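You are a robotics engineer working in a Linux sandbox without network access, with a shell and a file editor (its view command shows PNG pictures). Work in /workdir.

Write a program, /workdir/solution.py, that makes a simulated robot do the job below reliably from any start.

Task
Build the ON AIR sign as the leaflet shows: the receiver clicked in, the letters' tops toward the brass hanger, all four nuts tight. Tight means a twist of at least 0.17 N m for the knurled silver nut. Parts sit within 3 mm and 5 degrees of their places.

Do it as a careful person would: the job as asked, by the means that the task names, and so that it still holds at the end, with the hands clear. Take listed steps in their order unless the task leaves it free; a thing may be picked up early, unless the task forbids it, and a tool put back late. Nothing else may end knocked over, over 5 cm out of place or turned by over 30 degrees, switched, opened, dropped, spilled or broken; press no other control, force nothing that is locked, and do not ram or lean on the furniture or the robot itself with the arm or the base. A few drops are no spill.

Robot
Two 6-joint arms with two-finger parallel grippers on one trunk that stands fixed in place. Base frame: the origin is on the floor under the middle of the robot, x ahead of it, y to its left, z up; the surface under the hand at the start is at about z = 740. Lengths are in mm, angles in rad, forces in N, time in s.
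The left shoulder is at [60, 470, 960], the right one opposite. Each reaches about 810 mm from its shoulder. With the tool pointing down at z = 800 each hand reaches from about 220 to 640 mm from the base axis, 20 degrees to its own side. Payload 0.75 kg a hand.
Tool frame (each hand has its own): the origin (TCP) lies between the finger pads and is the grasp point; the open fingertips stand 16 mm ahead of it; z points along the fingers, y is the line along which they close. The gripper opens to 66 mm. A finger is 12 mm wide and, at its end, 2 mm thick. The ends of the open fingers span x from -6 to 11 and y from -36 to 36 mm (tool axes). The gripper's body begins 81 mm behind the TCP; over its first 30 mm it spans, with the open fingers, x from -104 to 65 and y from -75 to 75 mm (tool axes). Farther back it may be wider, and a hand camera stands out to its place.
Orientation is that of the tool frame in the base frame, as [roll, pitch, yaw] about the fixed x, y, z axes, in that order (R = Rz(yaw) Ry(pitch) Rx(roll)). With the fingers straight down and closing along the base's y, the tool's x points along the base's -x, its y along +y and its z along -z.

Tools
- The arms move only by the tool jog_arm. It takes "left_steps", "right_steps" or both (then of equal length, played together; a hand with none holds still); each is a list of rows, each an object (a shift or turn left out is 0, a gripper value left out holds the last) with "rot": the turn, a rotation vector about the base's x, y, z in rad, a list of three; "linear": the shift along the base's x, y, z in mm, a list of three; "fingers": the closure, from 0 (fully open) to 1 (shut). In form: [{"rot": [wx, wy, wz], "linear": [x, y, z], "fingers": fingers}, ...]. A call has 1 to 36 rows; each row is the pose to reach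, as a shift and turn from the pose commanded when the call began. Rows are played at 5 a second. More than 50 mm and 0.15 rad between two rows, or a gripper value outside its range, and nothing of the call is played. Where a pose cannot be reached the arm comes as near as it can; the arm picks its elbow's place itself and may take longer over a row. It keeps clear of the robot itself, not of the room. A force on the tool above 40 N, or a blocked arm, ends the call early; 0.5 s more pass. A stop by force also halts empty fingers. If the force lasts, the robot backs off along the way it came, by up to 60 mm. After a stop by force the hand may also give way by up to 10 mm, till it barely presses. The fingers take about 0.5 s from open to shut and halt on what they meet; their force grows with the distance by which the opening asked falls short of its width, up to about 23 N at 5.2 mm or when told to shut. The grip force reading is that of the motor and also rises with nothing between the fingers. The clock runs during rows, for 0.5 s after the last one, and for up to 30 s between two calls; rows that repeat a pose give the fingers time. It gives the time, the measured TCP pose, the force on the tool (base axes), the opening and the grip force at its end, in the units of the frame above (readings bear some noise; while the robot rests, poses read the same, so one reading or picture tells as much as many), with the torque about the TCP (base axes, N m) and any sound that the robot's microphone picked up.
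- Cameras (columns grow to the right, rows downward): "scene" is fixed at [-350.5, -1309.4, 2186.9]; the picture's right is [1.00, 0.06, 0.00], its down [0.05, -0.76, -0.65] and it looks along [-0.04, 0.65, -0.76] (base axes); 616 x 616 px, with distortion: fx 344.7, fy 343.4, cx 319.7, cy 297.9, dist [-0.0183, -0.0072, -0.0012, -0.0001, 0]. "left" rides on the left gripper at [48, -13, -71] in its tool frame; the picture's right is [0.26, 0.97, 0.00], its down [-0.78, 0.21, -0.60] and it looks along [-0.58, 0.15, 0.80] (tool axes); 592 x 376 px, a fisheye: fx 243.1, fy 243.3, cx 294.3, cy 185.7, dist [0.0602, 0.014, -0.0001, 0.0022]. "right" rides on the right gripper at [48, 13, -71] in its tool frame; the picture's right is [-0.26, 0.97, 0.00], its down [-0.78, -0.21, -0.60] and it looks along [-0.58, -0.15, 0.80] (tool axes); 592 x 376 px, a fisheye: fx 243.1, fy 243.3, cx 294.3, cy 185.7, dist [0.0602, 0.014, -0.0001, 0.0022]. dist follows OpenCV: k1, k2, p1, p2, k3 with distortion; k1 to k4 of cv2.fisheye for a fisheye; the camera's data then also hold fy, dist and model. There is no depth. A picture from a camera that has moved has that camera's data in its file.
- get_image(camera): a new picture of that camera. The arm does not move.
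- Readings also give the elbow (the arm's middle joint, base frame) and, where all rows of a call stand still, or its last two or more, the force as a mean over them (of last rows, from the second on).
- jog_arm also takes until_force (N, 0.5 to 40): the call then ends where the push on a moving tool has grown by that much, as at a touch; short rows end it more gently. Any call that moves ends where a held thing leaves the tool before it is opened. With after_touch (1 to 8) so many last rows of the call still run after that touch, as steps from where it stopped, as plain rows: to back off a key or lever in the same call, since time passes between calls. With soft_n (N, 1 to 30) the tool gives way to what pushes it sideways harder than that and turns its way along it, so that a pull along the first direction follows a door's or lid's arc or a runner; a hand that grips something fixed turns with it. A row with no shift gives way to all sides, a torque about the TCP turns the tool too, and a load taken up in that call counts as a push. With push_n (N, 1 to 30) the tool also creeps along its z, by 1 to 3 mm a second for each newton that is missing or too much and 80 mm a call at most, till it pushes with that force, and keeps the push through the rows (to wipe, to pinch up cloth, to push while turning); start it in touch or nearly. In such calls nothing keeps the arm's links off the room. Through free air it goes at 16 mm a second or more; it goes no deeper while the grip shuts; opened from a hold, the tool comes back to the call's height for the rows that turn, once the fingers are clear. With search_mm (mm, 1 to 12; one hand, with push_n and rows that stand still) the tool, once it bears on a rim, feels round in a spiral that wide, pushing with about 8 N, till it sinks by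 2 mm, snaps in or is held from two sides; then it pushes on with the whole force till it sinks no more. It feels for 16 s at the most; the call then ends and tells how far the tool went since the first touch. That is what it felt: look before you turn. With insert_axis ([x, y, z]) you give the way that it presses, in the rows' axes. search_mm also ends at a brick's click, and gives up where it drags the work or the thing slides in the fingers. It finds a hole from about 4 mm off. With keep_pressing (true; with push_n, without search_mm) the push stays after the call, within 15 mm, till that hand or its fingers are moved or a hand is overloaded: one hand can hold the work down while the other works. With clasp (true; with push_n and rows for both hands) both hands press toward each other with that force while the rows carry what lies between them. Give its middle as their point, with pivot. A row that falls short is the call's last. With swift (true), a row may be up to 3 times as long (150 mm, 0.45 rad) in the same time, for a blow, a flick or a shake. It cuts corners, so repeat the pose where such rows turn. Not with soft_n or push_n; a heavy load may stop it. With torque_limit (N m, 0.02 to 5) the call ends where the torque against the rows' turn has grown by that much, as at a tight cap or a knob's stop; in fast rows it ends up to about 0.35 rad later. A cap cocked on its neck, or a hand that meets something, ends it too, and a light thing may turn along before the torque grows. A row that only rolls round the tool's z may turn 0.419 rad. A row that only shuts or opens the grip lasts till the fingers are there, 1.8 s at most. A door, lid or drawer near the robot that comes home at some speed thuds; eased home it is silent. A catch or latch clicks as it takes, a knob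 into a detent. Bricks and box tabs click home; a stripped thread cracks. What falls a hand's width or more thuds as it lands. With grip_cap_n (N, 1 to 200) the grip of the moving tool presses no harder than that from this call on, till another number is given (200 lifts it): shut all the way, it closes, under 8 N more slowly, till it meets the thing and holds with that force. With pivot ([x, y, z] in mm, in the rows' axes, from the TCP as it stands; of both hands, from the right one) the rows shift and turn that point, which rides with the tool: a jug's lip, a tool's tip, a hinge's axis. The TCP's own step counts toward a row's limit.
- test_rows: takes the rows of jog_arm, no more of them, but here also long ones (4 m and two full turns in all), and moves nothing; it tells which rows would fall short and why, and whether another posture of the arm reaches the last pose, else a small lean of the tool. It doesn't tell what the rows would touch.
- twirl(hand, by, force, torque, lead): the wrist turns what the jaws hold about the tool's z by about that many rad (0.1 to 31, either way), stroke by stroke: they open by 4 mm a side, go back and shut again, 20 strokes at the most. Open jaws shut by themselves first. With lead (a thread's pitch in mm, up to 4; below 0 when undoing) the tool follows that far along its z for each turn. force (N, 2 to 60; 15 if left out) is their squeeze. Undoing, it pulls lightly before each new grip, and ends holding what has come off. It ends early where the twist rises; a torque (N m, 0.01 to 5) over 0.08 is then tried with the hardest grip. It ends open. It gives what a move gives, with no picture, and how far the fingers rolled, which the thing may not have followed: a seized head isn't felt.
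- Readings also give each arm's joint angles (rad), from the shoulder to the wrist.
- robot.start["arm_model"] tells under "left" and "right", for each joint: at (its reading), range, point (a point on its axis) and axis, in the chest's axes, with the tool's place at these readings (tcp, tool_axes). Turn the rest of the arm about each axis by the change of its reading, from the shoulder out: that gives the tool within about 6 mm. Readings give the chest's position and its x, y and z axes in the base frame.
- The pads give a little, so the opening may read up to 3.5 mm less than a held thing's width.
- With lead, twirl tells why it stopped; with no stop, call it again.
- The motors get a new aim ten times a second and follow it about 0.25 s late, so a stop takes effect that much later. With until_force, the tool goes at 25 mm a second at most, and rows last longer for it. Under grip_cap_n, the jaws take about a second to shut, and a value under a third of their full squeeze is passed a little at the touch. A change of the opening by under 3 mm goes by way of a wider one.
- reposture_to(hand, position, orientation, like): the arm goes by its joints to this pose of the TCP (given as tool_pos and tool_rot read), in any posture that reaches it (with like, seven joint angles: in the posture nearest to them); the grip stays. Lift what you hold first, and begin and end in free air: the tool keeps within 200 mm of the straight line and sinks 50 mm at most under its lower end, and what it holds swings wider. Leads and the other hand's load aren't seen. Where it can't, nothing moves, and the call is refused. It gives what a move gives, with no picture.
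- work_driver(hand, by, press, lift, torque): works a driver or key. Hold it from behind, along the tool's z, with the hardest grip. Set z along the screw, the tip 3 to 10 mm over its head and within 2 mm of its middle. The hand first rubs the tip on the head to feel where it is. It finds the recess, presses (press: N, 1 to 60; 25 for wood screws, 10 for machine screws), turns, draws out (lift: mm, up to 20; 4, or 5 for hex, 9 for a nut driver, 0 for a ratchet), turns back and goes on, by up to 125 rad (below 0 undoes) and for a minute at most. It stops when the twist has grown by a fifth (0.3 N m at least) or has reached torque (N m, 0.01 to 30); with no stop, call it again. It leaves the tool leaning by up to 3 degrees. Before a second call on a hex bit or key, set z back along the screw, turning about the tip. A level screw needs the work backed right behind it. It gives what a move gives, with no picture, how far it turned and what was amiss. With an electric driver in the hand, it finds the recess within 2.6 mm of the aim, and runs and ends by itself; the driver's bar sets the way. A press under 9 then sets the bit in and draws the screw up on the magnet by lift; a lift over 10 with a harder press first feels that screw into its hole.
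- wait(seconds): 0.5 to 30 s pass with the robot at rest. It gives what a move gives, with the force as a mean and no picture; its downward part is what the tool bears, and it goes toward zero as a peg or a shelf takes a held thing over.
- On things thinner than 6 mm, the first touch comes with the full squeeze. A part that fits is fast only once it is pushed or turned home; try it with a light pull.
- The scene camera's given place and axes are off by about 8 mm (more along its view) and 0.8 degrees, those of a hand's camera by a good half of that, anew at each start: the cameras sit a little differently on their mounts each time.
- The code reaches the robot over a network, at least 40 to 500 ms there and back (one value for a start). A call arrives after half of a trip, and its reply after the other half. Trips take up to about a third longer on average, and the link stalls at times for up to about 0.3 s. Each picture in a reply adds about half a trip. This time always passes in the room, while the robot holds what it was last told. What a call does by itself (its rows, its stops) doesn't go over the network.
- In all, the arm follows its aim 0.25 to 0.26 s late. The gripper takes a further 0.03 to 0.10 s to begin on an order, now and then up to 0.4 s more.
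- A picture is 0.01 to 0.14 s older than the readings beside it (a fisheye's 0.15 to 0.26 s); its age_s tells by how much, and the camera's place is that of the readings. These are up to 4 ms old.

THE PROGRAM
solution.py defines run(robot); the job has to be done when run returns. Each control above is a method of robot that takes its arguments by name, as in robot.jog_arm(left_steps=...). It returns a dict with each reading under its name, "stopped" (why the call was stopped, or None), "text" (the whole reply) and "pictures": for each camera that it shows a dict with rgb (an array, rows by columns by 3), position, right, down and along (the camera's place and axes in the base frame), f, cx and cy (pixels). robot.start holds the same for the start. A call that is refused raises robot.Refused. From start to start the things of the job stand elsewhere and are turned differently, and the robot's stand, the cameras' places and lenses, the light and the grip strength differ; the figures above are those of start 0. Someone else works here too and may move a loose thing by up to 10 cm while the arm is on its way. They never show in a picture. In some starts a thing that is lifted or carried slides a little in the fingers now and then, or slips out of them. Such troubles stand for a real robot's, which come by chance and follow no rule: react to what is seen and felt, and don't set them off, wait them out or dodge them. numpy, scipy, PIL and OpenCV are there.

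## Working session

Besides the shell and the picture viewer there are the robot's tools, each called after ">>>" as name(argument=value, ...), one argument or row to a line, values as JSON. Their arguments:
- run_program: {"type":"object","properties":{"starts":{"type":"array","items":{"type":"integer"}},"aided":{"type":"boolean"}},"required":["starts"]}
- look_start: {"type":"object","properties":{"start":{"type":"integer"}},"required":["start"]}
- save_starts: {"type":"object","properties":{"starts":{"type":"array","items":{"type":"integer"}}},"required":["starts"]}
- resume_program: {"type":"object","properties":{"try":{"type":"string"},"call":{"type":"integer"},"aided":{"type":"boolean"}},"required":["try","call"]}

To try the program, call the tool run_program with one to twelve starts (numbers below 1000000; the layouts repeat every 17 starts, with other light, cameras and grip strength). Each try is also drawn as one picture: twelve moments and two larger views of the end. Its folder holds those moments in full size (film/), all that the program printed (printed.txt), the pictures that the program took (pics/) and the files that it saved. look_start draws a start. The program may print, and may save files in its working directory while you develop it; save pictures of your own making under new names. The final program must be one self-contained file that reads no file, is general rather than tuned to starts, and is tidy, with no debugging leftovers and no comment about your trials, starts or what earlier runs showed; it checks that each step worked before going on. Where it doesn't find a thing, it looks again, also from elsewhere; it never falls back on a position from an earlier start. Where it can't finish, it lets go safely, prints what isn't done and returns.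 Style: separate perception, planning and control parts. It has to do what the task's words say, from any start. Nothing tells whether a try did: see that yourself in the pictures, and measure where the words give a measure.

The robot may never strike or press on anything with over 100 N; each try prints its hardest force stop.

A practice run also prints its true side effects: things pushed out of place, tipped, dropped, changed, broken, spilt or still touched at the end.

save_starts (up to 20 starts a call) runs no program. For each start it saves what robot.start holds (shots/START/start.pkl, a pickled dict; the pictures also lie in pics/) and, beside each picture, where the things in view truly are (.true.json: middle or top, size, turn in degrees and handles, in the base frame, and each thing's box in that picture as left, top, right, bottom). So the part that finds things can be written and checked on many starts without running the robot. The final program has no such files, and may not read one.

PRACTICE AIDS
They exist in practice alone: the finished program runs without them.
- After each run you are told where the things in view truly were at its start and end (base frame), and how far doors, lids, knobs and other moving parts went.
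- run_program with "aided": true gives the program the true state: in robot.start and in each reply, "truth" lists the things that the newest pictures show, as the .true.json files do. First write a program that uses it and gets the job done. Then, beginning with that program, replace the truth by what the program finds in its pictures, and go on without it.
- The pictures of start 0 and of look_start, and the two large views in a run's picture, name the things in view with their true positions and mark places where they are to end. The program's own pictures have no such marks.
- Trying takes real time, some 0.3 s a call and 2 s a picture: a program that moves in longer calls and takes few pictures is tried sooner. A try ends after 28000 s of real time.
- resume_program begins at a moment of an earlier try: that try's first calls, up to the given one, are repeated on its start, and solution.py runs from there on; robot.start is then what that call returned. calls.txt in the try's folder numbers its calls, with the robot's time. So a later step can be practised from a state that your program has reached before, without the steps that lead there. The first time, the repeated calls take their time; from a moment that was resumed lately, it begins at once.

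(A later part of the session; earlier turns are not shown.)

```bash
cd /workdir && cat src/e_find.py src/f_scene.py
```

```text
# =====================================================================================
# Perception: finding things on the table
# =====================================================================================

BENCH, GRID = ((160.0, -640.0), (800.0, 640.0)), 2.0


class TopView:
    """A picture redrawn as seen from straight above, for things at one height."""

    def __init__(self, view, camera, z, pitch, area=BENCH):
        xs, ys = (np.arange(area[0][i], area[1][i], pitch) for i in (0, 1))
        self.points = np.stack(np.broadcast_arrays(xs[None], ys[:, None], z), -1)
        pixels = view.lens.project(carry(inverse(camera), self.points))
        sight = camera[:3, 3] - self.points
        far = norm(sight, axis=2)
        self.colour = sample(view.image, pixels)
        self.detail = view.shows(pixels) * sight[..., 2] / far * view.lens.focal[0] / far


def table_colour(view, camera):
    top = TopView(view, camera, TABLE, 8.0, ((220, -520), (680, 520)))
    colours = top.colour[top.detail > 0.3 * top.detail.max()] + 4
    red, green, blue = colours.T
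    wood = colours[(red > 1.03 * green) & (red < 1.4 * green) & (red > 1.22 * blue) & (red < 2.1 * blue) & (red > 70)]
    return np.median(wood, axis=0) if len(wood) > 20 else np.array([200.0, 165.0, 120.0])


def tints(colour, wood):
    """Against the table's colour: lightness, greyness (0 for wood, 1 for grey, below 0 for gold), redness."""
    red, green, blue = np.moveaxis((colour + 4) / wood, -1, 0)
    return (red + green) / 2, np.log(blue / red) / np.log(wood[0] / wood[2]), np.log(red / green) / 0.6


LOOKS_LIKE = {
    "board": lambda light, grey, red: np.clip(2 * grey - 0.4, 0, 1) * np.clip(4.5 - 4 * light, 0, 1),
    "frame": lambda light, grey, red: np.maximum(np.clip(-3 * grey - 0.6, 0, 1) * (red < 0.3), np.clip(8 * light - 9, 0, 1)),
    "plate": lambda light, grey, red: np.clip(2 * red - 0.6, 0, 1) * (light > 0.3),
    "receiver": lambda light, grey, red: np.clip(2 * grey - 0.4, 0, 1) * np.clip(4 * light - 3, 0, 1),
    "rest": lambda light, grey, red: np.clip(10 * red - 0.5, 0, 1) * (red < 0.5),
    "table": lambda light, grey, red: (np.abs(grey) < 0.4) * (np.abs(red) < 0.25) * (light > 0.45) * 1.0,
}


def mosaic(views, calibration, kind, z, pitch, area=BENCH):
    """How much each spot looks like this kind of thing (NaN where unseen), and the spots' places."""
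    total, weight = 0.0, 0.0
    for view in views:
        top = TopView(view, calibration.camera(view), z, pitch, area)
        total = total + top.detail**3 * LOOKS_LIKE[kind](*tints(top.colour, view.wood))
        weight = weight + top.detail**3
    return np.where(weight > 0.005, total / (weight + 1e-12), np.nan).astype(np.float32), top.points


def stencil(kind, yaw, pitch):
    """Weights that are positive on the thing and negative on what should lie bare around it."""
    reach = {"plate": 95, "receiver": 38, "rest": 122}.get(kind, 145)
    ticks = np.arange(-(reach // pitch), reach // pitch + 1) * pitch
    local = np.stack(np.meshgrid(ticks, ticks), -1) @ rot_z(yaw)[:2, :2]

    def within(half, margin=0, centre=(0, 0)):
        return np.all(np.abs(local - centre) < np.add(half, margin), axis=-1)

    if kind == "plate":
        on = np.min([norm(local - point, axis=-1) for point in SPINE[::2]], axis=0) < 4.5
        around = within((70, 62))
    elif kind == "receiver":
        on, around = within(RECEIVER), within(RECEIVER, 8)
    elif kind == "rest":
        on, around = (np.any([within(half, margin, at) for half, at in REST_BARS], axis=0) for margin in (0, 14))
    else:
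        on, around = within(PANEL) & ~(within(WINDOW) & (kind == "frame")), within(PANEL, 14)
    around = around & ~on
    return (on / on.sum() - around / around.sum()).astype(np.float32)


def spot_flat_things(views, calibration, kind, z, count, area=BENCH, near=None):
    """The likeliest poses of a board, frame, plate, rest or receiver, best first."""
    pitch = {"plate": 2.5, "receiver": 2.5}.get(kind, 4.0)
    likeness, points = mosaic(views, calibration, kind, z, pitch, area)
    likeness = np.nan_to_num(likeness, nan=0.25)
    yaws = np.arange(0, 2 * np.pi if kind == "plate" else np.pi, np.pi / (18 if kind == "receiver" else 36))
    scores = np.array([cv2.filter2D(likeness, -1, stencil(kind, yaw, pitch), borderType=cv2.BORDER_CONSTANT)
                       for yaw in yaws])
    best, poses = scores.max(0), []
    if near is not None:
        best *= np.exp(-(norm(points[..., :2] - near, axis=2) / 330) ** 2)
    for _ in range(count):
        at = np.unravel_index(best.argmax(), best.shape)
        if best[at] < (0.1 if kind == "rest" else 0.15):
            break
        poses.append(level_pose(points[at], z, yaws[scores[:, at[0], at[1]].argmax()]))
        best[norm(points - points[at], axis=2) < (30 if kind == "receiver" else 60)] = 0
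    return poses


def prospect(view, camera, outline, thing):
    """How well a view shows a thing: the share of its outline in sight, and that weighed by nearness."""
    seen = inverse(camera) @ thing
    eye = inverse(seen)[:3, 3]
    share = view.shows(view.lens.project(carry(seen, outline(eye)[:, :3]))).mean()
    return share, share * eye[2] / norm(eye) ** 2


def fit_board_anew(view, camera, guess):
    """The board from a rough guess, which may be a half turn out."""
    fits = []
    for flip in (0, np.pi):
        start = slide_outline(view, camera, board_outline, guess @ pose(axes=rot_z(flip)), 45, np.linspace(-0.12, 0.12, 7))
        fits.append(fit_outline([(view, camera, board_outline)], start, spread(20, 20, 0.08, 0.1), (10, 7, 4, 2, 2)))
    return max(fits, key=lambda fit: fit.agreeing)


def calibrate_on_board(views, calibration):
    """Finds the board in these views and learns the arms' errors from it. Gives the views used, by hand."""
    used = {hand: 0 for hand in HANDS}
    for guess in spot_flat_things(views, calibration, "board", TABLE + HEIGHT["board"], 3):
        ranked = [(prospect(view, calibration.camera(view), board_outline, guess), view) for view in views]
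        ranked = [view for (share, _), view in sorted(ranked, key=lambda entry: -entry[0][1]) if share > 0.45]
        for view in ranked[:3] + ranked:
            camera = calibration.camera(view)
            if view.learnt or norm(camera[:3, 3] - guess[:3, 3]) > 480:
                continue
            if sum(used.values()) == 0:
                fit = fit_board_anew(view, camera, guess)
            else:
                start = slide_outline(view, camera, board_outline, calibration.board(), 20 if used[view.hand] else 45,
                                      np.linspace(-0.08, 0.08, 5))
                doubt = 4 * calibration.board_doubt(view) + spread(3, 1, 0.005, 0.02)
                fit = fit_outline([(view, camera, board_outline)], start, doubt, (8, 5, 3, 2, 2))
            trace("calib", view.hand, fit.shown, fit.share, step_between(calibration.board(), fit.pose))
            if fit.share > 0.68 and fit.agreeing > 70:
                if sum(used.values()) == 0:
                    calibration.set_board(fit.pose, 50, 0.3)
                calibration.learn(view, fit)
                view.learnt = True
                used[view.hand] += 1
        if sum(used.values()):
            break
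    return used


@dataclass(eq=False)
class Thing:
    kind: str
    pose: np.ndarray
    weight: float = 1.0

    @property
    def xy(self):
        return self.pose[:2, 3]


def round_scores(view, camera, kind, z, area):
    """How well each spot shows the top of such a part: contrast all round its rim, and a hole or none."""
    pitch, radius = 1.5, FACE_RADIUS[kind]
    top = TopView(view, camera, z, pitch, area)

    def logged(colour, channel):
        return cv2.GaussianBlur(np.log(colour[..., channel] + 12), (0, 0), 0.7)

    def ring(image, distance):
        turns = np.arange(12) * np.pi / 6
        return np.array([cv2.warpAffine(image, np.array([[1, 0, x], [0, 1, y]]), image.shape[::-1],
                                        borderMode=cv2.BORDER_REPLICATE)
                         for x, y in distance / pitch * np.c_[np.cos(turns), np.sin(turns)]])

    shade = logged(top.colour, 0 if kind == "short" else 2)
    inside = ring(shade, radius - 2.8)
    hole = inside.mean(0) - shade
    if kind == "short":
        foot = logged(TopView(view, camera, z - HEIGHT[kind], pitch, area).colour, 0)
        rim = np.maximum(ring(shade, radius + 3), ring(foot, radius + 3)) - inside
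        middle = 3 * hole + 0.1
    else:
        rim = inside - ring(shade, radius + 3)
        middle = hole if kind == "long" else 0.6 - 4 * np.abs(hole)
    seen = cv2.erode(top.detail.astype(np.float32), np.ones((int(1.6 * radius / pitch),) * 2, np.uint8)) > 0.4
    return np.minimum(np.sort(rim, axis=0)[1:6].mean(0), middle) * seen, top


def spot_round_parts(view, camera, area, kinds=ROUND, floor=TABLE):
    found = []
    for kind in kinds:
        z = floor + HEIGHT[kind]
        score, top = round_scores(view, camera, kind, z, area)
        peaks = (score > 0.11) & (score == cv2.dilate(score, np.ones((11, 11), np.uint8)))
        for at in zip(*np.nonzero(peaks)):
            fit = fit_outline([(view, camera, OUTLINES[kind])], pose(top.points[at]), spread(3, 1.5, 0.01, 0.01), (3, 2))
            if fit.share > 0.6:
                found.append(Thing(kind, pose([*fit.pose[:2, 3], z]), min(score[at], 0.5) * fit.share * top.detail[at] ** 2))
    return found


def spot_receivers(view, calibration, area):
    camera, z, found = calibration.camera(view), TABLE + HEIGHT["receiver"], []
    for guess in spot_flat_things([view], calibration, "receiver", z, 3, area):
        start = slide_outline(view, camera, receiver_outline, guess, 6, np.linspace(-0.2, 0.2, 5))
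        fit = fit_outline([(view, camera, receiver_outline)], start, spread(4, 1.5, 0.01, 0.15), (4, 2, 2))
        if fit.share > 0.7 and fit.shown > 45:
            nearness = view.lens.focal[0] * (camera[2, 3] - z) / norm(camera[:3, 3] - fit.pose[:3, 3]) ** 2
            found.append(Thing("receiver", level_pose(fit.pose[:2, 3], z, yaw_of(fit.pose)), 0.5 * fit.share * nearness**2))
    return found


def around(xy, reach):
    return np.subtract(xy, reach), np.add(xy, reach)


def spot_small_parts(views, calibration):
    """All small parts that these views show standing on the table, the surest first."""
    sightings = []
    for view in views:
        camera = calibration.camera(view)
        low, high = around(camera[:2, 3] + 60 * camera[:2, 2], 270)
        area = np.maximum(low, (TABLE_EDGE - 10, -600)), np.minimum(high, (760, 600))
        sightings += spot_round_parts(view, camera, area) + spot_receivers(view, calibration, area)
    groups = []
    for sighting in sorted(sightings, key=lambda thing: -thing.weight):
        same = [g for g in groups if g[0].kind == sighting.kind and norm(g[0].xy - sighting.xy) < 12]
        if same:
            same[0].append(sighting)
        else:
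            groups.append([sighting])
    parts = []
    for group in sorted(groups, key=lambda g: -sum(thing.weight for thing in g)):
        weights = [thing.weight for thing in group]
        xy = np.average([thing.xy for thing in group], axis=0, weights=weights)
        if all(norm(xy - part.xy) > 17 for part in parts):
            parts.append(Thing(group[0].kind, level_pose(xy, group[0].pose[2, 3], yaw_of(group[0].pose)), sum(weights)))
    return parts


def spot_panel(views, calibration, kind, area=BENCH):
    """The frame or the plate, wherever it lies, or None."""
    outline = OUTLINES[kind]
    for guess in spot_flat_things(views, calibration, kind, TABLE + (19 if kind == "frame" else 26), 3, area):
        guess = raised(guess, -LETTER_AXIS) if kind == "plate" else guess
        ranked = sorted(views, key=lambda view: -prospect(view, calibration.camera(view), outline, guess)[1])
        for view in ranked[:3]:
            fit = refit_panel(view, calibration.camera(view), kind, guess, 15)
            if fit is not None:
                return Thing(kind, fit.pose)
    return None


def refit_panel(view, camera, kind, guess, span):
    start = slide_outline(view, camera, OUTLINES[kind], guess, span, np.linspace(-0.1, 0.1, 5))
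    fit = fit_outline([(view, camera, OUTLINES[kind])], start, spread(6, 8, 0.1, 0.08), (6, 4, 3, 2, 2))
    trace("panel", kind, fit.shown, fit.share, fit.pose[:3, 3], lean_of(fit.pose))
    return fit if fit.share > 0.6 and fit.agreeing > 70 else None


def spot_rest(views, calibration, panel):
    """The rest under or beside a panel, or None."""
    poses = spot_flat_things(views, calibration, "rest", TABLE + REST_HEIGHT, 1, around(panel.xy, 300), panel.xy)
    return poses[0] if poses else None


def looks_bare(view, camera, points):
    """The share of these points at which the view shows the table; 0 unless most of them are in sight."""
    pixels = view.lens.project(carry(inverse(camera), points))
    shown = view.shows(pixels)
    if shown.mean() < 0.7:
        return 0.0
    return float(LOOKS_LIKE["table"](*tints(sample(view.image, pixels), view.wood))[shown].mean())


# =====================================================================================
# Perception: the sign as built so far, and what the hands hold
# =====================================================================================

@dataclass
class Scene:
    """What lies where, and what has been fitted (as (kind, stud) pairs; the stud may be None)."""
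    parts: list = field(default_factory=list)
    panels: dict = field(default_factory=dict)
    fitted: set = field(default_factory=set)
    rests: dict = field(default_factory=dict)
    bare: np.ndarray = None

    def has(self, kind, stud=None):
        return (kind, stud) in self.fitted

    def stack_height(self, stud):
        return max([0.0] + [SEAT[kind] for kind, at in self.fitted if at in (stud, None) and kind != "receiver"])

    def loose(self, kind):
        return [part for part in self.parts if part.kind == kind]

    def add(self, thing):
        if thing.kind in PANELS:
            self.panels[thing.kind] = thing
        else:
            self.parts.append(thing)

    def remove(self, thing):
        self.parts = [part for part in self.parts if part is not thing]
        self.panels.pop(thing.kind, None)


def lies_over(panel, xy, margin):
    return bool(np.all(np.abs(carry(inverse(panel), np.r_[xy, panel[2, 3]])[:2]) < np.add(PANEL, margin)))


def update_parts(scene, views, calibration):
    """Strikes off the parts that these views show to be gone, and adds the new ones."""
    def gone(part):
        face = carry(part.pose, edge_circle(np.zeros(3), 6.5, ANY, 12)[:, :3])
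        return any(looks_bare(view, calibration.camera(view), face) > 0.9 for view in views
                   if norm(calibration.camera(view)[:3, 3] - part.pose[:3, 3]) < 330)

    covers = [calibration.board()] + [panel.pose for panel in scene.panels.values()]
    found = [part for part in spot_small_parts(views, calibration)
             if part.weight > 0.15 and not any(lies_over(cover, part.xy, -2) for cover in covers)]
    kept = [old for old in scene.parts if all(norm(old.xy - new.xy) > 17 for new in found) and not gone(old)]
    scene.parts = found + kept
    trace("parts", *["%s(%d,%d)%.1f" % (part.kind, *part.xy, part.weight) for part in scene.parts])


def map_bare_table(scene, views, calibration):
    """Marks where there is table with nothing on it but the board or small parts."""
    likeness, points = mosaic(views, calibration, "table", TABLE, GRID)
    bare = np.nan_to_num(likeness) > 0.55
    bare |= np.all(np.abs(carry(inverse(calibration.board()), points)[..., :2]) < np.add(PANEL, (12, 28)), axis=2)
    for part in scene.parts:
        bare |= norm(points[..., :2] - part.xy, axis=2) < RADIUS[part.kind] + 14
    bare = cv2.morphologyEx(bare.astype(np.uint8), cv2.MORPH_CLOSE, np.ones((4, 4), np.uint8))
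    scene.bare = (bare > 0) & (points[..., 0] > TABLE_EDGE)


def seat_pose(kind, stud=None):
    """A part's place on the board."""
    xy = SOCKET_AT if kind == "receiver" else (0, 0) if stud is None else STUDS[stud]
    return level_pose(xy, SEAT[kind])


def sign_outline(eye, scene, frame_over=None):
    """The board with what is on it. `frame_over` is the pose of a frame that is held above it."""
    edges = [board_outline(eye, scene.has("receiver"))]
    edges += [stud_outline(eye, STUDS[stud], scene.stack_height(stud)) for stud in range(4) if not scene.has("nut", stud)]
    edges = np.vstack(edges)
    frame = seat_pose("frame") if scene.has("frame") else frame_over
    if frame is not None:
        edges = edges[~frame_covers(edges[:, :3], eye, frame)]
    if scene.has("frame"):
        edges = np.vstack([edges, lifted(frame_outline(eye - SEAT["frame"] * UP), SEAT["frame"])])
    return edges


def track_board(view, calibration, scene, frame_held=None):
    """The board as this view shows it, which also refines the calibration; None if it isn't near its place."""
    camera, guess = calibration.camera(view), calibration.board()
    over = None if frame_held is None else inverse(guess) @ calibration.tool(view.hand, view.q) @ frame_held
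    outline = functools.partial(sign_outline, scene=scene, frame_over=over)
    doubt = 2 * calibration.board_doubt(view) + spread(1.5, 0.1, 0.001, 0.015)
    fit = fit_outline([(view, camera, outline)], guess, doubt, (5, 3, 2, 2))
    for span, turn in ((8, 0.06), (22, 0.2)):
        if fit.share < 0.72:
            start = slide_outline(view, camera, outline, guess, span, np.linspace(-turn, turn, 7))
            fit = max(fit, fit_outline([(view, camera, outline)], start, doubt, (5, 3, 2, 2)), key=lambda f: f.agreeing)
    change = step_between(guess, fit.pose)
    trace("board", view.hand, fit.shown, fit.share, change[:3], np.degrees(change[3:]))
    if fit.share < 0.5 or fit.agreeing < 30:
        return None
    seen = inverse(camera) @ fit.pose
    calibration.loosen_board(0.3 + max(0.0, norm(change[:2]) - 1), 0.003 + abs(change[5]))
    calibration.learn(view, fit)
    return calibration.camera(view) @ seen


def refit_part(view, camera, part, span):
    """A small part near where it was last seen, or None."""
    outline = OUTLINES[part.kind]
    turns = np.linspace(-0.15, 0.15, 5) if part.kind == "receiver" else (0.0,)
    start = slide_outline(view, camera, outline, part.pose, span, turns)
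    fit = fit_outline([(view, camera, outline)], start, spread(4, 0.7, 0.01, 0.1), (5, 3, 2))
    trace("part", part.kind, fit.shown, fit.share, step_between(part.pose, fit.pose)[:3])
    if fit.share < 0.55 or fit.agreeing < 15:
        return None
    return level_pose(fit.pose[:2, 3], part.pose[2, 3], yaw_of(fit.pose if part.kind == "receiver" else part.pose))


def gripped(thing, tool, grip):
    """A thing's pose in the tool's axes, once the closing fingers have centred it and squared it up."""
    held, planned = inverse(tool) @ thing.pose, inverse(grip)
    if thing.kind not in ROUND:
        held = pose(axes=rot_z(-rotvec(held[:3, :3] @ planned[:3, :3].T)[2])) @ held
    held[1, 3] = planned[1, 3]
    return held


def measure_held(view, mount, kind, guess):
    """A held thing's pose in the tool's axes, or None where it isn't seen there."""
    outline = functools.partial(held_round_outline, kind=kind) if kind in ROUND else OUTLINES[kind]
    shots = [(view, mount, outline)]
    if kind in PANELS:
        fit = fit_outline(shots, guess, spread(3, 3, 0.05, 0.03), (12, 8, 5, 3, 2, 2))
    else:
        fit = fit_outline(shots, guess, spread(2, 0.7, 0.012, 0.03), (8, 5, 3, 2))
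    if fit.share < 0.7:
        for tip in ((0, 0), (0.15, 0), (-0.15, 0), (0, 0.15), (0, -0.15)):
            start = slide_outline(view, mount, outline, guess @ pose(axes=rot([*tip, 0])), 8)
            other = fit_outline(shots, start, spread(4, 4, 0.12, 0.08), (10, 6, 4, 2, 2))
            fit = other if other.agreeing > 1.15 * fit.agreeing else fit
    change = step_between(guess, fit.pose)
    trace("held", kind, fit.shown, fit.share, fit.pose[:3, 3], change[:3], np.degrees(change[3:]))
    return fit.pose if fit.share > 0.5 else None
```

```bash
cd /workdir && cat src/g_plan.py; cat dv.py lg.py tt.py t13.py t14.py
```

```text
# =====================================================================================
# Planning
# =====================================================================================

def corners(a, half, centre=(0, 0)):
    signs = np.array([(1, 1), (-1, 1), (-1, -1), (1, -1)])
    return carry(a, np.c_[centre + signs * half, np.zeros(4)])


def board_corners(board):
    return np.vstack([corners(board, PANEL), corners(board, *HANGER)])


GRID_POINTS = np.stack(np.meshgrid(*[np.arange(BENCH[0][i], BENCH[1][i], GRID) for i in (0, 1)]), -1)


def cells(points):
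    cell = np.round((np.asarray(points)[..., :2] - BENCH[0]) / GRID).astype(np.int32)
    return np.clip(cell, 0, np.subtract(GRID_POINTS.shape[1::-1], 1)).astype(np.int32)


def value_at(grid, points):
    cell = cells(points)
    return grid[cell[..., 1], cell[..., 0]]


def hull_mask(points):
    return cv2.fillConvexPoly(np.zeros(GRID_POINTS.shape[:2], np.uint8), cv2.convexHull(cells(points)), 1) > 0


def distance_to(mask):
    return GRID * cv2.distanceTransform((~mask).astype(np.uint8), cv2.DIST_L2, 5)


class Relief:
    """The height of whatever stands on the table, on a grid."""

    def __init__(self, scene, board, without=()):
        self.height = np.full(GRID_POINTS.shape[:2], TABLE, np.float32)
        self._widened = {}
        for rest, (half, centre) in itertools.product(scene.rests.values(), REST_BARS):
            self._box(rest, half, centre)
        for thing in scene.parts + list(scene.panels.values()):
            if thing not in without:
                self._add(thing.kind, thing.pose)
        if board is not None:
            self._add("board", board)
            for kind, stud in scene.fitted:
                self._add(kind, board @ seat_pose(kind, stud))

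    def _box(self, a, half, centre=(0, 0), above=0.0):
        inside = hull_mask(corners(a, half, centre))
        slope = -a[:2, 2] / a[2, 2]
        top = a[2, 3] + above + (GRID_POINTS[inside] - a[:2, 3]) @ slope
        self.height[inside] = np.maximum(self.height[inside], top)

    def _disc(self, centre, radius):
        inside = hull_mask(edge_circle(centre, radius, ANY, 16)[:, :3])
        self.height[inside] = np.maximum(self.height[inside], centre[2])

    def _add(self, kind, a):
        if kind in ROUND:
            self._disc(a[:3, 3], RADIUS[kind])
        elif kind == "receiver":
            self._box(a, RECEIVER)
        elif kind == "frame":
            for sign in (-1, 1):
                self._box(a, (PANEL[0], 14), (0, 61 * sign))
                self._box(a, (14, PANEL[1]), (86 * sign, 0))
        elif kind == "plate":
            self._box(a, PANEL)
            self._box(a, (62, 55), above=13)
        else:
            self._box(a, PANEL)
            self._box(a, *HANGER)
            for stud in STUDS:
                self._disc(carry(a, np.r_[stud, STUD_HEIGHT]), STUD_RADIUS)

    def clearance(self, points, margin):
        """How far the lowest of these points lies above what is within `margin` of it."""
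        if margin not in self._widened:
            size = 2 * int(round(margin / GRID)) + 1
            self._widened[margin] = cv2.dilate(self.height, cv2.getStructuringElement(cv2.MORPH_ELLIPSE, (size, size)))
        return float((points[:, 2] - value_at(self._widened[margin], points)).min())


@functools.lru_cache(maxsize=None)
def gripper_points(gap):
    points = []
    for side, hull in itertools.product((-1, 1), FINGER_HULLS[:2]):
        ends = np.array(hull, float)
        ends[:, 1] = side * (ends[:, 1] + gap / 2)
        points += [np.linspace(a, b, int(norm(a - b) / 4) + 2) for a, b in itertools.combinations(ends, 2)]
    for low, high in GRIPPER_BOXES:
        grid = np.stack(np.meshgrid(*[np.linspace(a, b, int((b - a) / 9) + 2) for a, b in zip(low, high)]), -1)
        points.append(grid.reshape(-1, 3))
    return np.vstack(points)


def load_points(load):
    """Points on the underside of a held thing, in the tool's axes."""
    if load.kind in PANELS:
        flat = [(x, y, -SHEET) for x in np.linspace(-100, 100, 21) for y in np.linspace(-75, 75, 16)]
        return carry(load.pose, flat)
    foot = -HEIGHT[load.kind] * UP
    return carry(load.pose, np.vstack([edge_circle(foot, RADIUS[load.kind], ANY, 16)[:, :3], foot]))


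def pinch(xy, tips, yaw, lean=0.0, along=2.5):
    """The tool's pose with the pads' point `along` over xy and the fingertips' lowest corner at height `tips`."""
    height = tips + (FINGERTIP - 10) * np.cos(lean) + 6.5 * np.sin(lean)
    return tool_pose([xy[0], xy[1], height], yaw, lean) @ pose([-along, 0, -10.0])


@dataclass
class Grasp:
    """`grip` is the tool's pose in the axes of the thing."""
    hand: str
    grip: np.ndarray
    width: float
    opening: float
    cost: float = 0.0


# The frame is taken by the middle of a long bar, the plate by the letter I: (grip, width, opening).
PANEL_GRIPS = {"frame": [(pinch((0, 61 * side), -9.8, yaw, lean), 28.0, 46.0)
                         for side in (-1, 1) for yaw in (0, np.pi) for lean in (0, 0.25)],
               "plate": [(pinch((0, -12), 2.0, yaw, lean), 2 * LETTER_RADIUS, 18.0)
                         for yaw in (np.pi / 2, -np.pi / 2) for lean in (0, 0.2, 0.4)]}


def cheapest(options):
    """Of (cost, choice) pairs, the choice with the least finite cost, or None."""
    cost, choice = min(options, key=lambda option: option[0], default=(np.inf, None))
    return choice if np.isfinite(cost) else None


class Planner:
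    """Chooses grasps, places and paths."""

    EASY_REACH, FULL_REACH = 520.0, 590.0
    LEANS = (0.0, 0.15, 0.3, 0.45, 0.58, 0.68, 0.76)
    YAWS = np.arange(24) * np.pi / 12
    # Where upright pads take a part: along the tool's x, and the fingertips' height over the part's foot.
    PINCH = {"long": (2.5, 10.0), "short": (2.5, 3.5), "nut": (0.5, 3.0), "receiver": (2.5, 8.0)}

    def __init__(self, calibration, scene):
        self.calibration, self.scene = calibration, scene

    def relief(self, *without):
        return Relief(self.scene, self.calibration.board(), without)

    def distance(self, hand, xy):
        return norm(np.asarray(xy)[..., :2] - self.calibration.kinematics[hand].shoulder[:2], axis=-1)

    def nearer_hand(self, xy):
        return min(HANDS, key=lambda hand: self.distance(hand, xy))

    def strain(self, hand, tool, rises=(0.0, 80.0)):
        """How awkward a pose is for an arm, also when raised by each of `rises`; infinite where out of reach."""
        kinematics, worst = self.calibration.kinematics[hand], 0.0
        for rise in rises:
            stretch = norm(tool[:3, 3] + rise * UP - kinematics.HAND * tool[:3, 2] - kinematics.shoulder)
            if stretch > self.FULL_REACH + (6 if rise else 0):
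                return np.inf
            q = self.calibration.joints(hand, raised(tool, rise))
            if not kinematics.allows(q):
                return np.inf
            worst = max(worst, (max(0.0, stretch - self.EASY_REACH) / 45) ** 2 + 0.08 * q[5] ** 2 + q[3] ** 2)
        return worst

    @staticmethod
    def crowding(relief, tool, opening):
        """0 where the open gripper has ample room in this pose, infinite where it has none."""
        points = carry(tool, gripper_points(round(opening)))
        for margin, cost in ((12, 0.0), (8, 0.7), (4, 2.5), (2, 6.0)):
            if relief.clearance(points, margin) > 0.3:
                return cost
        return np.inf

    def _grasp(self, hand, thing, tool, width, relief):
        cost, room = self.strain(hand, tool), 0
        if np.isfinite(cost):
            crowding, room = min((self.crowding(relief, tool, min(width + room, OPEN)) + extra, room)
                                 for room, extra in ((18, 0), (11, 1)))
            cost += crowding
        return cost, Grasp(hand, inverse(thing) @ tool, width, min(width + room, OPEN), cost)

    def part_grasp(self, hand, part, lean, relief):
        """The best way to take a small part from the table with this hand and lean, or None."""
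        if part.kind == "receiver":
            ways = [(yaw_of(part.pose) + k * np.pi / 2, 2 * RECEIVER[1 - k % 2]) for k in range(0, 4, 1 if lean else 2)]
        else:
            ways = [(yaw, 2 * RADIUS[part.kind]) for yaw in self.YAWS]
        along, tips = self.PINCH[part.kind] if lean == 0 else (2.5, 3.0 + 0.5 * (HEIGHT[part.kind] - 14))
        tips += part.pose[2, 3] - HEIGHT[part.kind]
        return cheapest(self._grasp(hand, part.pose, pinch(part.xy, tips, yaw, lean, along), width, relief)
                        for yaw, width in ways)

    def panel_grasp(self, panel, place):
        """The grasp that suits both where the panel lies and this place for it (the frame fits either way round)."""
        places = [place, place @ pose(axes=rot_z(np.pi))][:2 if panel.kind == "frame" else 1]
        options = []
        for hand, (grip, width, opening) in itertools.product(HANDS, PANEL_GRIPS[panel.kind]):
            cost = self.strain(hand, panel.pose @ grip) + min(self.strain(hand, a @ grip, (0, 45)) for a in places)
            cost += 12 * lean_of(grip)
            options.append((cost, Grasp(hand, grip, width, opening, cost)))
        return cheapest(options)

    def board_grasp(self, goal):
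        """A hold on the socket's walls by which the board can be slid to the goal, or None."""
        board, relief, options = self.calibration.board(), self.relief(), []
        for hand, lean, k in itertools.product(HANDS, self.LEANS, range(4)):
            grip = pinch(SOCKET_AT, 1.0, k * np.pi / 2, lean)
            cost, grasp = self._grasp(hand, board, board @ grip, 2 * SOCKET_OUTER[1 - k % 2], relief)
            options.append((cost + self.strain(hand, goal @ grip) + 6 * lean + 0.5 * (k % 2), grasp))
        return cheapest(options)

    def site_cost(self, board):
        """How awkward it is to build the sign with the board here."""
        studs = carry(board, np.c_[STUDS, np.zeros(4)])
        reach = np.min([self.distance(hand, studs) for hand in HANDS], axis=0)
        brink = board_corners(board)[:, 0].min() - TABLE_EDGE
        if reach.max() > 562 or brink < 10:
            return np.inf
        grasps = [self.panel_grasp(panel, board @ seat_pose(kind)) for kind, panel in self.scene.panels.items()]
        socket = carry(board, np.r_[SOCKET_AT, 0])
        if None in grasps or self.distance(self.nearer_hand(socket), socket) > 570:
            return np.inf
        return ((np.maximum(reach - 490, 0) / 45) ** 2).sum() + sum(grasp.cost for grasp in grasps) + max(0, 35 - brink) / 20

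    def sweep(self, goal):
        """The part of the table that the board passes over on its way to the goal."""
        board = self.calibration.board()
        return hull_mask(np.vstack([board_corners(blend(board, goal, share)) for share in np.linspace(0, 1, 5)]))

    def in_the_way(self, sweep):
        room = distance_to(sweep & ~hull_mask(board_corners(self.calibration.board())))
        return [part for part in self.scene.parts if value_at(room, part.xy) < RADIUS[part.kind] + 13]

    def site(self):
        """Where both arms together reach all of the sign from above, and the board can be slid to; or None."""
        board = self.calibration.board()
        fixtures = Relief(self.scene, None, self.scene.parts).height > TABLE
        blocked = (distance_to(fixtures) < 7) & (distance_to(hull_mask(board_corners(board))) > 3)
        goals = [level_pose((x, y), board[2, 3], yaw_of(board) + turn) for x in range(290, 400, 12)
                 for y in range(-60, 61, 20) for turn in np.radians([0, -12, 12, -25, 25, -42, 42])]
        options = []
        for goal in goals:
            cost = self.site_cost(goal)
            if np.isfinite(cost) and not (blocked & self.sweep(goal)).any():
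                turn = abs(step_between(board, goal)[5])
                options.append((cost + 1.2 * len(self.in_the_way(self.sweep(goal))) + 1.5 * turn, goal))
        options.sort(key=lambda option: option[0])
        return next((goal for _, goal in options[:40:3] if self.board_grasp(goal)), None)

    def hands_for(self, kind, stud):
        """The hands that reach a part's place from above."""
        xy = carry(self.calibration.board(), seat_pose(kind, stud)[:3, 3])
        return [hand for hand in HANDS if self.distance(hand, xy) < 555] or [self.nearer_hand(xy)]

    def next_part(self, kind, studs):
        """The easiest (part, grasp, stud) that one upright hand can see through, or None."""
        options = []
        for part in self.scene.loose(kind):
            relief = self.relief(part)
            grasps = {hand: self.part_grasp(hand, part, 0.0, relief) for hand in HANDS}
            for stud in studs:
                xy = carry(self.calibration.board(), seat_pose(kind, stud)[:3, 3])
                options += [(grasps[hand].cost + self.distance(hand, xy) / 100, (part, grasps[hand], stud))
                            for hand in self.hands_for(kind, stud) if grasps[hand]]
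        return cheapest(options)

    def taker(self, part):
        """The hand on whose side parts of this kind are scarcer."""
        others = [self.nearer_hand(other.xy) for other in self.scene.loose(part.kind) if other is not part]
        return min(HANDS, key=lambda hand: (others.count(hand), self.distance(hand, part.xy)))

    def plate_aside(self):
        """A place for the plate on its rest, as far from where it lies as still bears it safely; or None."""
        plate, rest = self.scene.panels["plate"], self.scene.rests.get("plate")
        if rest is None:
            return None
        relief, options = self.relief(plate), []
        for x, y, turn in itertools.product((-25, 0, 25), (-35, 0, 35), np.arange(4) * np.pi / 2):
            place = rest @ level_pose((x, y), SHEET, turn)
            grasp = self.panel_grasp(plate, place)
            if grasp and relief.clearance(load_points(Thing("plate", place)), 6) > -1.5:
                covered = hull_mask(corners(place, np.add(PANEL, 15))) & hull_mask(corners(plate.pose, np.add(PANEL, 15)))
                options.append((grasp.cost + covered.sum() * GRID**2 / 1500, (grasp, place)))
        return cheapest(options)

    def transfer(self, part, taker, keep_free=None):
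        """A grasp, and a place for the part from which `taker` can fetch it (or nearer to that); or None."""
        relief = self.relief(part)
        room = distance_to(~self.scene.bare | (relief.height > TABLE))[::4, ::4] - RADIUS[part.kind]
        if keep_free is not None:
            room = np.minimum(room, distance_to(keep_free)[::4, ::4] - RADIUS[part.kind] - 6)
        spots, room = GRID_POINTS[::4, ::4][room > 14], room[room > 14]
        reach = self.distance(taker, spots)
        costs = (np.maximum(32 - room, 0) / 5 + np.maximum(reach - 510, 0) / 25 + 8 * (reach > 570)
                 + np.maximum(330 - reach, 0) / 25 + np.maximum(250 - spots[:, 0], 0) / 15 + norm(spots - part.xy, axis=1) / 300)
        costs[norm(spots - part.xy, axis=1) < 25] = np.inf
        options = []
        for hand, lean in itertools.product(HANDS, self.LEANS):
            grasp = self.part_grasp(hand, part, lean, relief)
            if grasp is None:
                continue
            beyond = np.maximum(self.distance(hand, spots) - 200 * np.sin(lean) - self.EASY_REACH, 0)
            ranked = np.argsort(costs + np.where(beyond < 62, (beyond / 45) ** 2, np.inf))[:24:4]
            for spot, yaw in itertools.product(ranked, self.YAWS[::2]):
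                place = level_pose(spots[spot], part.pose[2, 3], yaw)
                cost = grasp.cost + 4 * lean + costs[spot] + self.strain(hand, place @ grasp.grip)
                if np.isfinite(cost):
                    options.append((cost + self.crowding(relief, place @ grasp.grip, grasp.opening), (grasp, place)))
        return cheapest(options)

    def seat_for(self, hand, load, stud):
        """The held part's place on the board, turned to suit the arm and the camera; or None."""
        board, relief, options = self.calibration.board(), self.relief(), []
        for spin in self.YAWS if load.kind in ROUND else (0,) if load.kind == "plate" else (0, np.pi):
            seat = seat_pose(load.kind, stud) @ pose(axes=rot_z(spin))
            tool = seat @ inverse(load.pose)
            cost = self.strain(hand, board @ tool, (0, 45))
            if stud is not None and np.isfinite(cost):
                cost += 3 * norm(tool[:2, 0] + (0, np.sign(STUDS[stud][1])))
                cost += min(self.crowding(relief, board @ raised(tool, 6), 32), 8) / 2
            options.append((cost, seat))
        return cheapest(options)

    def viewpoint(self, xy, turn=0.0):
        """A hand and a pose from which its camera sees the table round this spot."""
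        hand = self.nearer_hand(xy)
        shoulder, far = self.calibration.kinematics[hand].shoulder[:2], self.distance(hand, xy)
        outward = (xy - shoulder) / far
        heading = np.arctan2(outward[1], outward[0]) + turn
        offset = xy - 25 * np.array([np.cos(heading), np.sin(heading)]) - shoulder
        position = shoulder + offset / norm(offset) * np.clip(norm(offset), 240, 540)
        return hand, tool_pose([*position, 915], heading, 0.0 if far < 570 or turn else 0.2)

    def path(self, hand, start, goal, points, relief):
        """Tool poses from start to goal: up, across above everything, and down. None where out of reach."""
        ends = [self.calibration.joints(hand, tool) for tool in (start, goal)]
        if any(q is None for q in ends):
            return None
        across = []
        for share in np.linspace(0, 1, 25):
            tool = self.calibration.tool(hand, ends[0] + share * (ends[1] - ends[0]))
            across.append(raised(tool, start[2, 3] + share * (goal[2, 3] - start[2, 3]) - tool[2, 3]))
        lowest = np.array([tool[2, 3] + 14 - relief.clearance(carry(tool, points), 16) for tool in across])
        if all(tool[2, 3] >= low for tool, low in zip(across, lowest)):
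            return across
        level = max(lowest.max(), min(start[2, 3], goal[2, 3]))
        return [start] + [raised(tool, max(0.0, level - tool[2, 3])) for tool in across] + [goal]


import pickle,json,glob,sys,time
for f in sorted(glob.glob('/workdir/src/[a-z]_*.py')): exec(compile(open(f).read(),f,'exec'))
np.set_printoptions(precision=2,suppress=True,linewidth=220)
def trace(*a): pass
def grid(ims,out='tmp/a.png',cols=2,scale=1,rot=False):
    ims=[cv2.resize(np.ascontiguousarray(np.clip(i[::-1,::-1] if rot else i,0,255).astype(np.uint8)),None,fx=scale,fy=scale,interpolation=cv2.INTER_CUBIC) for i in ims]
    ims=[np.dstack([i]*3) if i.ndim==2 else i for i in ims]
    h=max(i.shape[0] for i in ims); w=max(i.shape[1] for i in ims)
    M=np.zeros(((len(ims)+cols-1)//cols*h,cols*w,3),np.uint8)
    for k,i in enumerate(ims):
        M[k//cols*h:k//cols*h+i.shape[0],k%cols*w:k%cols*w+i.shape[1]]=i
        cv2.putText(M,str(k),(k%cols*w+3,k//cols*h+14),0,0.5,(255,255,0),1)
    cv2.imwrite(out,M[:,:,::-1])
def mkview(h,r,p): return View(h,np.array(r[h+'_joint angles'])[[0,1,3,4,5,6]],r[h+'_finger_gap'],Lens(p),cv2.GaussianBlur(p['rgb'].astype(np.float32),(0,0),.7))
def nominal(st,h):
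    p=st['pictures'][h]; return inverse(pose(st[h+'_tool_pos'],Rotation.from_euler('xyz',st[h+'_tool_rot']).as_matrix()))@pose(p['position'],np.c_[p['right'],p['down'],p['along']])
def loadviews(run):
    st,log=pickle.load(open(f'runs/{run}/log.pkl','rb')); last=st; V=[]
    for i,(n,k,r) in enumerate(log):
        if 'left_tool_pos' in r: last=r
        if n=='get_image' and k['camera']!='scene': v=mkview(k['camera'],last,r['pictures'][k['camera']]); v.i=i; v.truth=r.get('truth'); V.append(v)
    return st,V
KIND={'studded back board':'board','gold frame':'frame','lettered clear plate':'plate','long silver spacer':'long','short black spacer':'short','white receiver':'receiver','knurled silver nut':'nut'}
def truth(s):
    s%=17; T=[]
    for h in ('scene','left','right'):
        for t in json.load(open(f'shots/{s}/pics/000_{h}.true.json'))['things']:
            if t['name'] in KIND and not any(u['name']==t['name'] and np.hypot(*np.subtract(u['centre'],t['centre'])[:2])<3 for u in T): T.append(t)
    T=[(KIND[t['name']],np.array(t['centre'],float),np.radians(t['yaw'])) for t in T]
    T+={2:[('long',np.array([560.,-166,752]),0)],12:[('short',np.array([429.,348,747]),0)],13:[('short',np.array([548.,-88,747]),0)]}.get(s,[])
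    return [(k,c-(rot_z(y)@[0,12,0] if k=='board' else 0),y) for k,c,y in T]
def overlay(v,cam,items,scale=2,gamma=.8):
    im=cv2.resize((255*(v.image/255.)**gamma).astype(np.uint8),None,fx=scale,fy=scale,interpolation=cv2.INTER_CUBIC)
    for outline,T in items:
        seen=inverse(cam)@T; E=outline(inverse(seen)[:3,3]); f=find_edges(v,seen,E,2)
        if f is None: continue
        uv=v.lens.project(carry(seen,f[0])); r=((f[1]-uv)*f[2]).sum(1)
        for u,w,e in zip(uv,f[3],r): cv2.circle(im,tuple(int(round(a)) for a in (u+.5)*scale-.5),1,(0,220,0) if w>0 and abs(e)<.8 else (255,0,255),-1)
    return im
import pickle,sys,re
def load(run): return pickle.load(open(f'/workdir/runs/{run}/log.pkl','rb'))
if __name__=='__main__':
    st,log=load(sys.argv[1])
    for i in map(int,sys.argv[2:]):
        n,k,r=log[i-1]; k={a:(b if 'steps' not in a else (len(b),b[-1])) for a,b in k.items()}
        print(i,n,k); print('   ',{a:b for a,b in r.items() if not re.match('left_|right_|chest|truth|pictures|text',a)}); print('   ',' | '.join(l for l in r['text'].split('\n') if not re.match('(left|right)_(tool|joint|elbow)|chest',l)))
import sys,pickle,numpy as np
from lg import load
def things(r,word): return [t for t in (r.get('truth') or []) if word in t['name']]
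if __name__=='__main__':
    st,log=load(sys.argv[1]); a,b=int(sys.argv[2]),int(sys.argv[3])
    for i in range(a,b):
        n,k,r=log[i-1]
        if n=='get_image':
            h=k['camera']; p=np.array(r[h+'_tool_pos'] if h+'_tool_pos' in r else last[h+'_tool_pos'])
            print(i,*['%s %s %.1f t%s'%(w,np.round(t['centre'],1).tolist(),t['yaw'],t.get('tilt')) for w in sys.argv[4:] for t in things(r,w) if w=='board' or np.hypot(*(np.array(t['centre'])-p)[:2])<40])
        elif 'left_tool_pos' in r: last=r
from dv import *
import dv
def setup(run):
    st,V=loadviews(run); C=Calibration()
    for h in HANDS: C.mount[h]=fit_mount([v for v in V[:20] if v.hand==h],nominal(st,h))[0]
    cache={}
    for v in V:
        k=(v.hand,round(v.gap))
        if k not in cache: cache[k]=v.lens.blind(C.mount[v.hand],v.gap)
        v.blind=cache[k]
    for v in V[:20]: v.wood=table_colour(v,C.camera(v))
    calibrate_on_board(V[:20],C); return C,V
if __name__=='__main__':
  ims=[]
  for run,ids in (('007_start23',(357,359,363)),('007_start40',(436,438,441)),('007_start57',(502,504,508)),('007_start6',(407,409,413))):
    C,V=setup(run); W=[v for v in V if v.i+1 in ids]; t=C.tool(W[2].hand,W[2].q); g=pose([*carry(t,[2.5,0,10])[:2],754.])
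    for v in W:
        cam=C.camera(v); o=[]
        for R in (8.7,9.0,9.3,9.6):
            FACE_RADIUS['short']=R; ol=OUTLINES['short']
            f=fit_outline([(v,cam,ol)],slide_outline(v,cam,ol,g,4),spread(4,3,.005,.1),(5,3,2,2)); o.append('%.1f:%.2f z%.1f'%(R,f.share,f.pose[2,3]-754))
            if R==9.3:
                im=overlay(v,cam,[(ol,f.pose)],4,.5); c=(4*v.lens.project(carry(inverse(cam),f.pose[:3,3]))).astype(int); ims.append(im[max(0,c[1]-150):c[1]+150,c[0]-150:c[0]+150])
        print(run,v.i,*o)
  grid(ims,cols=6,rot=True)
from dv import *
import dv
def scene_of(s):
    T=truth(s); C=Calibration(); S=Scene(); rests={}
    for k,c,y in T:
        if k=='board': C.set_board(level_pose(c,754,y),1,.01)
        elif k in PANELS: S.panels[k]=Thing(k,level_pose(c,759,y))
        else: S.parts.append(Thing(k,level_pose(c,TABLE+HEIGHT[k],y)))
    f=S.panels['frame'].xy; S.rests={'frame':level_pose(f,754,np.pi/2),'plate':level_pose(f-[0,540],754,np.pi/2)}
    g=GRID_POINTS; S.bare=(g[...,0]>200)&(g[...,0]<615)&(g[...,1]>-470)&(g[...,1]<560)
    S.parts=[p for p in S.parts if not lies_over(S.panels['plate'].pose,p.xy,-2)]
    return C,S,Planner(C,S)
if __name__=='__main__':
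  for s in range(17):
    C,S,P=scene_of(s); t0=time.time(); g=P.site(); t1=time.time()-t0
    if g is None: print(s,'NO SITE'); continue
    gr=P.board_grasp(g); sw=P.sweep(g); way=P.in_the_way(sw); o=[]
    for p in way:
        t0=time.time(); r=P.transfer(p,P.nearer_hand(p.xy),sw); t2=time.time()-t0
        if r is None: o.append(p.kind+' NONE'); continue
        o.append('%s %s l%.2f c%.1f->%d,%d'%(p.kind,r[0].hand[0],lean_of(r[0].grip),r[0].cost,*r[1][:2,3])); p.pose=r[1]
    print(s,'%.1fs %.1fs'%(t1,t2),g[:2,3],'turn %d'%np.degrees(step_between(C.board(),g)[5]),'cost %.1f'%P.site_cost(g),gr.hand,'lean %.2f w %d c %.1f'%(lean_of(gr.grip),gr.width,gr.cost),o)
```

```bash
cd /workdir && cat x4.py; cat runs/009_start2/trace.txt | cut -c1-260 | head -80; nproc; free -g
```

```text
def _run(robot):
    b=Builder(robot); a=b.arms; a._read(robot.start); h='left'; a.lag[h]=np.zeros(6)
    def show(tag):
        r=a.reading; z=Rotation.from_euler('xyz',r[h+'_tool_rot']).as_matrix()[:,2]; T=r.get('truth') or []
        trace(tag,'q6 %.3f'%a.q[h][5],'Mz %.3f'%np.dot(r[h+'_moment'],z),np.array(r[h+'_wrist_force']),a.gap(h),[(t['centre'],t['yaw']) for t in T if 'board' in t['name'] or ('nut' in t['name'] and np.hypot(t['centre'][0]-373,t['centre'][1]-37)<30)],r['stopped'],r.get('heard'))
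    show('start'); a.roll(h,3.45); show('rolled'); a.look(h)
    for i in range(45):
        z=Rotation.from_euler('xyz',a.reading[h+'_tool_rot']).as_matrix()[:,2]
        a._read(robot.jog_arm(left_steps=[{'rot':(z*.02).tolist()}]*2)); show(i)
        if i%3==2: a.look(h)
0 start q6 1.257 Mz 0.048 [-5.9  9.6  0.9] 23.40 [([326.0, -47.0, 774.0], -89.0), ([371.0, 38.0, 809.0], 2.0)] None None
1 rolled q6 -2.182 Mz -0.235 [ 1.2 -1.5  3.3] 23.40 [([326.0, -47.0, 774.0], -89.0), ([372.0, 37.0, 809.0], 167.0)] None None
3 0 q6 -2.197 Mz -0.234 [-1.7  0.9  2.6] 23.40 [([326.0, -47.0, 774.0], -89.0), ([372.0, 37.0, 809.0], 166.0)] None None
4 1 q6 -2.218 Mz -0.283 [-3.9  6.3  2.3] 23.40 [([326.0, -47.0, 774.0], -89.0), ([372.0, 37.0, 809.0], 164.0)] None None
5 2 q6 -2.240 Mz -0.284 [-0.4  1.1  2.9] 23.40 [([326.0, -47.0, 774.0], -89.0), ([372.0, 37.0, 809.0], 163.0)] None None
7 3 q6 -2.259 Mz -0.289 [-2.2  2.9  0.7] 23.40 [([326.0, -47.0, 774.0], -89.0), ([372.0, 37.0, 809.0], 162.0)] None None
8 4 q6 -2.274 Mz -0.236 [-1.6  0.6  1.3] 23.40 [([326.0, -47.0, 774.0], -89.0), ([372.0, 37.0, 809.0], 161.0)] None None
9 5 q6 -2.298 Mz -0.274 [-0.1  0.   2.6] 23.40 [([326.0, -47.0, 774.0], -89.0), ([372.0, 37.0, 809.0], 160.0)] None None
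11 6 q6 -2.320 Mz -0.282 [-2.8  1.   1.9] 23.40 [([326.0, -47.0, 774.0], -89.0), ([372.0, 37.0, 809.0], 159.0)] None None
12 7 q6 -2.340 Mz -0.325 [-1.8  1.   1.7] 23.40 [([326.0, -48.0, 774.0], -89.0), ([372.0, 37.0, 809.0], 158.0)] None None
13 8 q6 -2.361 Mz -0.290 [-4.8  6.4  1. ] 23.40 [([326.0, -48.0, 774.0], -89.0), ([372.0, 37.0, 809.0], 156.0)] None None
15 9 q6 -2.374 Mz -0.271 [-6.1  7.9  0.2] 23.40 [([326.0, -48.0, 774.0], -89.0), ([372.0, 37.0, 809.0], 156.0)] None None
16 10 q6 -2.402 Mz -0.234 [-6.9  9.9  0. ] 23.40 [([326.0, -48.0, 774.0], -89.0), ([372.0, 37.0, 809.0], 154.0)] None None
17 11 q6 -2.420 Mz -0.308 [-5.9  9.3 -0.6] 23.40 [([326.0, -48.0, 774.0], -89.0), ([372.0, 37.0, 809.0], 153.0)] None None
19 12 q6 -2.440 Mz -0.299 [-4.9  6.3  0.6] 23.40 [([326.0, -48.0, 774.0], -89.0), ([372.0, 37.0, 809.0], 152.0)] None None
20 13 q6 -2.460 Mz -0.317 [-5.5  7.1  1.1] 23.40 [([326.0, -48.0, 774.0], -89.0), ([372.0, 37.0, 809.0], 151.0)] None None
21 14 q6 -2.481 Mz -0.271 [-5.3  6.4  0. ] 23.40 [([326.0, -48.0, 774.0], -89.0), ([372.0, 37.0, 809.0], 150.0)] None None
23 15 q6 -2.505 Mz -0.282 [-1.9  3.2  1. ] 23.40 [([326.0, -48.0, 774.0], -89.0), ([372.0, 37.0, 809.0], 149.0)] None None
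24 16 q6 -2.524 Mz -0.358 [-0.9  0.5  1.4] 23.40 [([326.0, -48.0, 774.0], -89.0), ([372.0, 37.0, 809.0], 148.0)] None None
25 17 q6 -2.545 Mz -0.355 [0.1 0.5 3. ] 23.40 [([326.0, -48.0, 774.0], -89.0), ([372.0, 37.0, 809.0], 147.0)] None None
27 18 q6 -2.562 Mz -0.350 [ 1.3 -0.5  2.6] 23.40 [([326.0, -48.0, 774.0], -89.0), ([372.0, 37.0, 809.0], 146.0)] None None
28 19 q6 -2.589 Mz -0.346 [-2.3  1.7  0.5] 23.40 [([326.0, -48.0, 774.0], -89.0), ([372.0, 37.0, 809.0], 145.0)] None None
29 20 q6 -2.606 Mz -0.398 [ 0.1 -0.3  2.3] 23.40 [([326.0, -48.0, 774.0], -89.0), ([372.0, 37.0, 809.0], 144.0)] None None
31 21 q6 -2.625 Mz -0.414 [ 0.4 -1.2  1.5] 23.40 [([326.0, -48.0, 774.0], -89.0), ([372.0, 37.0, 809.0], 143.0)] None None
32 22 q6 -2.642 Mz -0.352 [ 0.  -0.9  2.5] 23.40 [([326.0, -48.0, 774.0], -89.0), ([372.0, 37.0, 809.0], 142.0)] None None
33 23 q6 -2.660 Mz -0.395 [ 0.6 -1.4  0.8] 23.40 [([326.0, -48.0, 774.0], -89.0), ([372.0, 37.0, 809.0], 141.0)] None None
35 24 q6 -2.684 Mz -0.437 [-0.5  0.1  0.4] 23.40 [([326.0, -48.0, 774.0], -89.0), ([372.0, 37.0, 809.0], 140.0)] None None
36 25 q6 -2.701 Mz -0.382 [ 0.6 -0.9  0.7] 23.40 [([326.0, -48.0, 774.0], -89.0), ([372.0, 37.0, 809.0], 139.0)] None None
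37 26 q6 -2.727 Mz -0.465 [ 0.9 -2.1  1.1] 23.40 [([326.0, -48.0, 774.0], -89.0), ([372.0, 37.0, 809.0], 138.0)] None None
39 27 q6 -2.742 Mz -0.413 [-0.3 -0.3  2.3] 23.40 [([326.0, -48.0, 774.0], -89.0), ([372.0, 37.0, 809.0], 137.0)] None None
40 28 q6 -2.762 Mz -0.464 [-0.6 -0.6  0.9] 23.40 [([326.0, -48.0, 774.0], -89.0), ([372.0, 37.0, 809.0], 136.0)] None None
41 29 q6 -2.781 Mz -0.465 [ 0.5 -1.   1.9] 23.40 [([326.0, -48.0, 774.0], -89.0), ([372.0, 37.0, 809.0], 136.0)] None None
43 30 q6 -2.807 Mz -0.384 [ 0.9 -0.9  1.6] 23.40 [([326.0, -48.0, 774.0], -89.0), ([372.0, 37.0, 809.0], 135.0)] None None
44 31 q6 -2.826 Mz -0.442 [ 0.2 -0.7  2.3] 23.80 [([326.0, -48.0, 774.0], -89.0), ([372.0, 37.0, 809.0], 134.0)] None None
45 32 q6 -2.847 Mz -0.428 [ 0.6 -0.8  1.2] 23.80 [([326.0, -48.0, 774.0], -89.0), ([372.0, 37.0, 809.0], 134.0)] None None
47 33 q6 -2.864 Mz -0.395 [0.1 0.1 0.9] 23.80 [([326.0, -48.0, 774.0], -89.0), ([372.0, 37.0, 809.0], 134.0)] None None
48 34 q6 -2.888 Mz -0.354 [ 2.5 -4.2  2. ] 23.80 [([326.0, -48.0, 774.0], -89.0), ([372.0, 37.0, 809.0], 134.0)] None None
49 35 q6 -2.903 Mz -0.404 [ 1.4 -1.6  0.5] 23.80 [([326.0, -48.0, 774.0], -89.0), ([372.0, 37.0, 809.0], 134.0)] None None
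51 36 q6 -2.934 Mz -0.355 [ 2.8 -5.5  2.9] 23.80 [([326.0, -48.0, 774.0], -89.0), ([372.0, 37.0, 809.0], 133.0)] None None
52 37 q6 -2.950 Mz -0.371 [-2.4  3.8 -0.2] 24.10 [([326.0, -48.0, 774.0], -89.0), ([372.0, 37.0, 809.0], 133.0)] None None
53 38 q6 -2.968 Mz -0.357 [ 3.  -4.3  3.1] 24.10 [([326.0, -48.0, 774.0], -89.0), ([372.0, 37.0, 809.0], 133.0)] None None
55 39 q6 -2.988 Mz -0.351 [-3.   4.5 -0.2] 24.10 [([326.0, -48.0, 774.0], -89.0), ([372.0, 37.0, 809.0], 133.0)] None None
56 40 q6 -3.013 Mz -0.311 [-6.9  9.4 -0.4] 24.10 [([326.0, -48.0, 774.0], -89.0), ([372.0, 37.0, 809.0], 133.0)] None None
57 41 q6 -3.029 Mz -0.305 [ 1.7 -2.8  1.8] 24.10 [([326.0, -48.0, 774.0], -89.0), ([372.0, 37.0, 809.0], 133.0)] None None
59 42 q6 -3.047 Mz -0.305 [-4.9  8.6 -0.8] 24.10 [([326.0, -48.0, 775.0], -89.0), ([372.0, 37.0, 809.0], 133.0)] None None
60 43 q6 -3.047 Mz -0.262 [-4.   9.7 -0.3] 24.10 [([326.0, -48.0, 774.0], -89.0), ([372.0, 37.0, 809.0], 133.0)] None None
61 44 q6 -3.054 Mz -0.349 [-1.6  3.2  1.3] 24.10 [([326.0, -48.0, 774.0], -89.0), ([372.0, 37.0, 809.0], 133.0)] None None
2
               total        used        free      shared  buff/cache   available
Mem:               3           0           3           0           0           3
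Swap:              0           0           0
```

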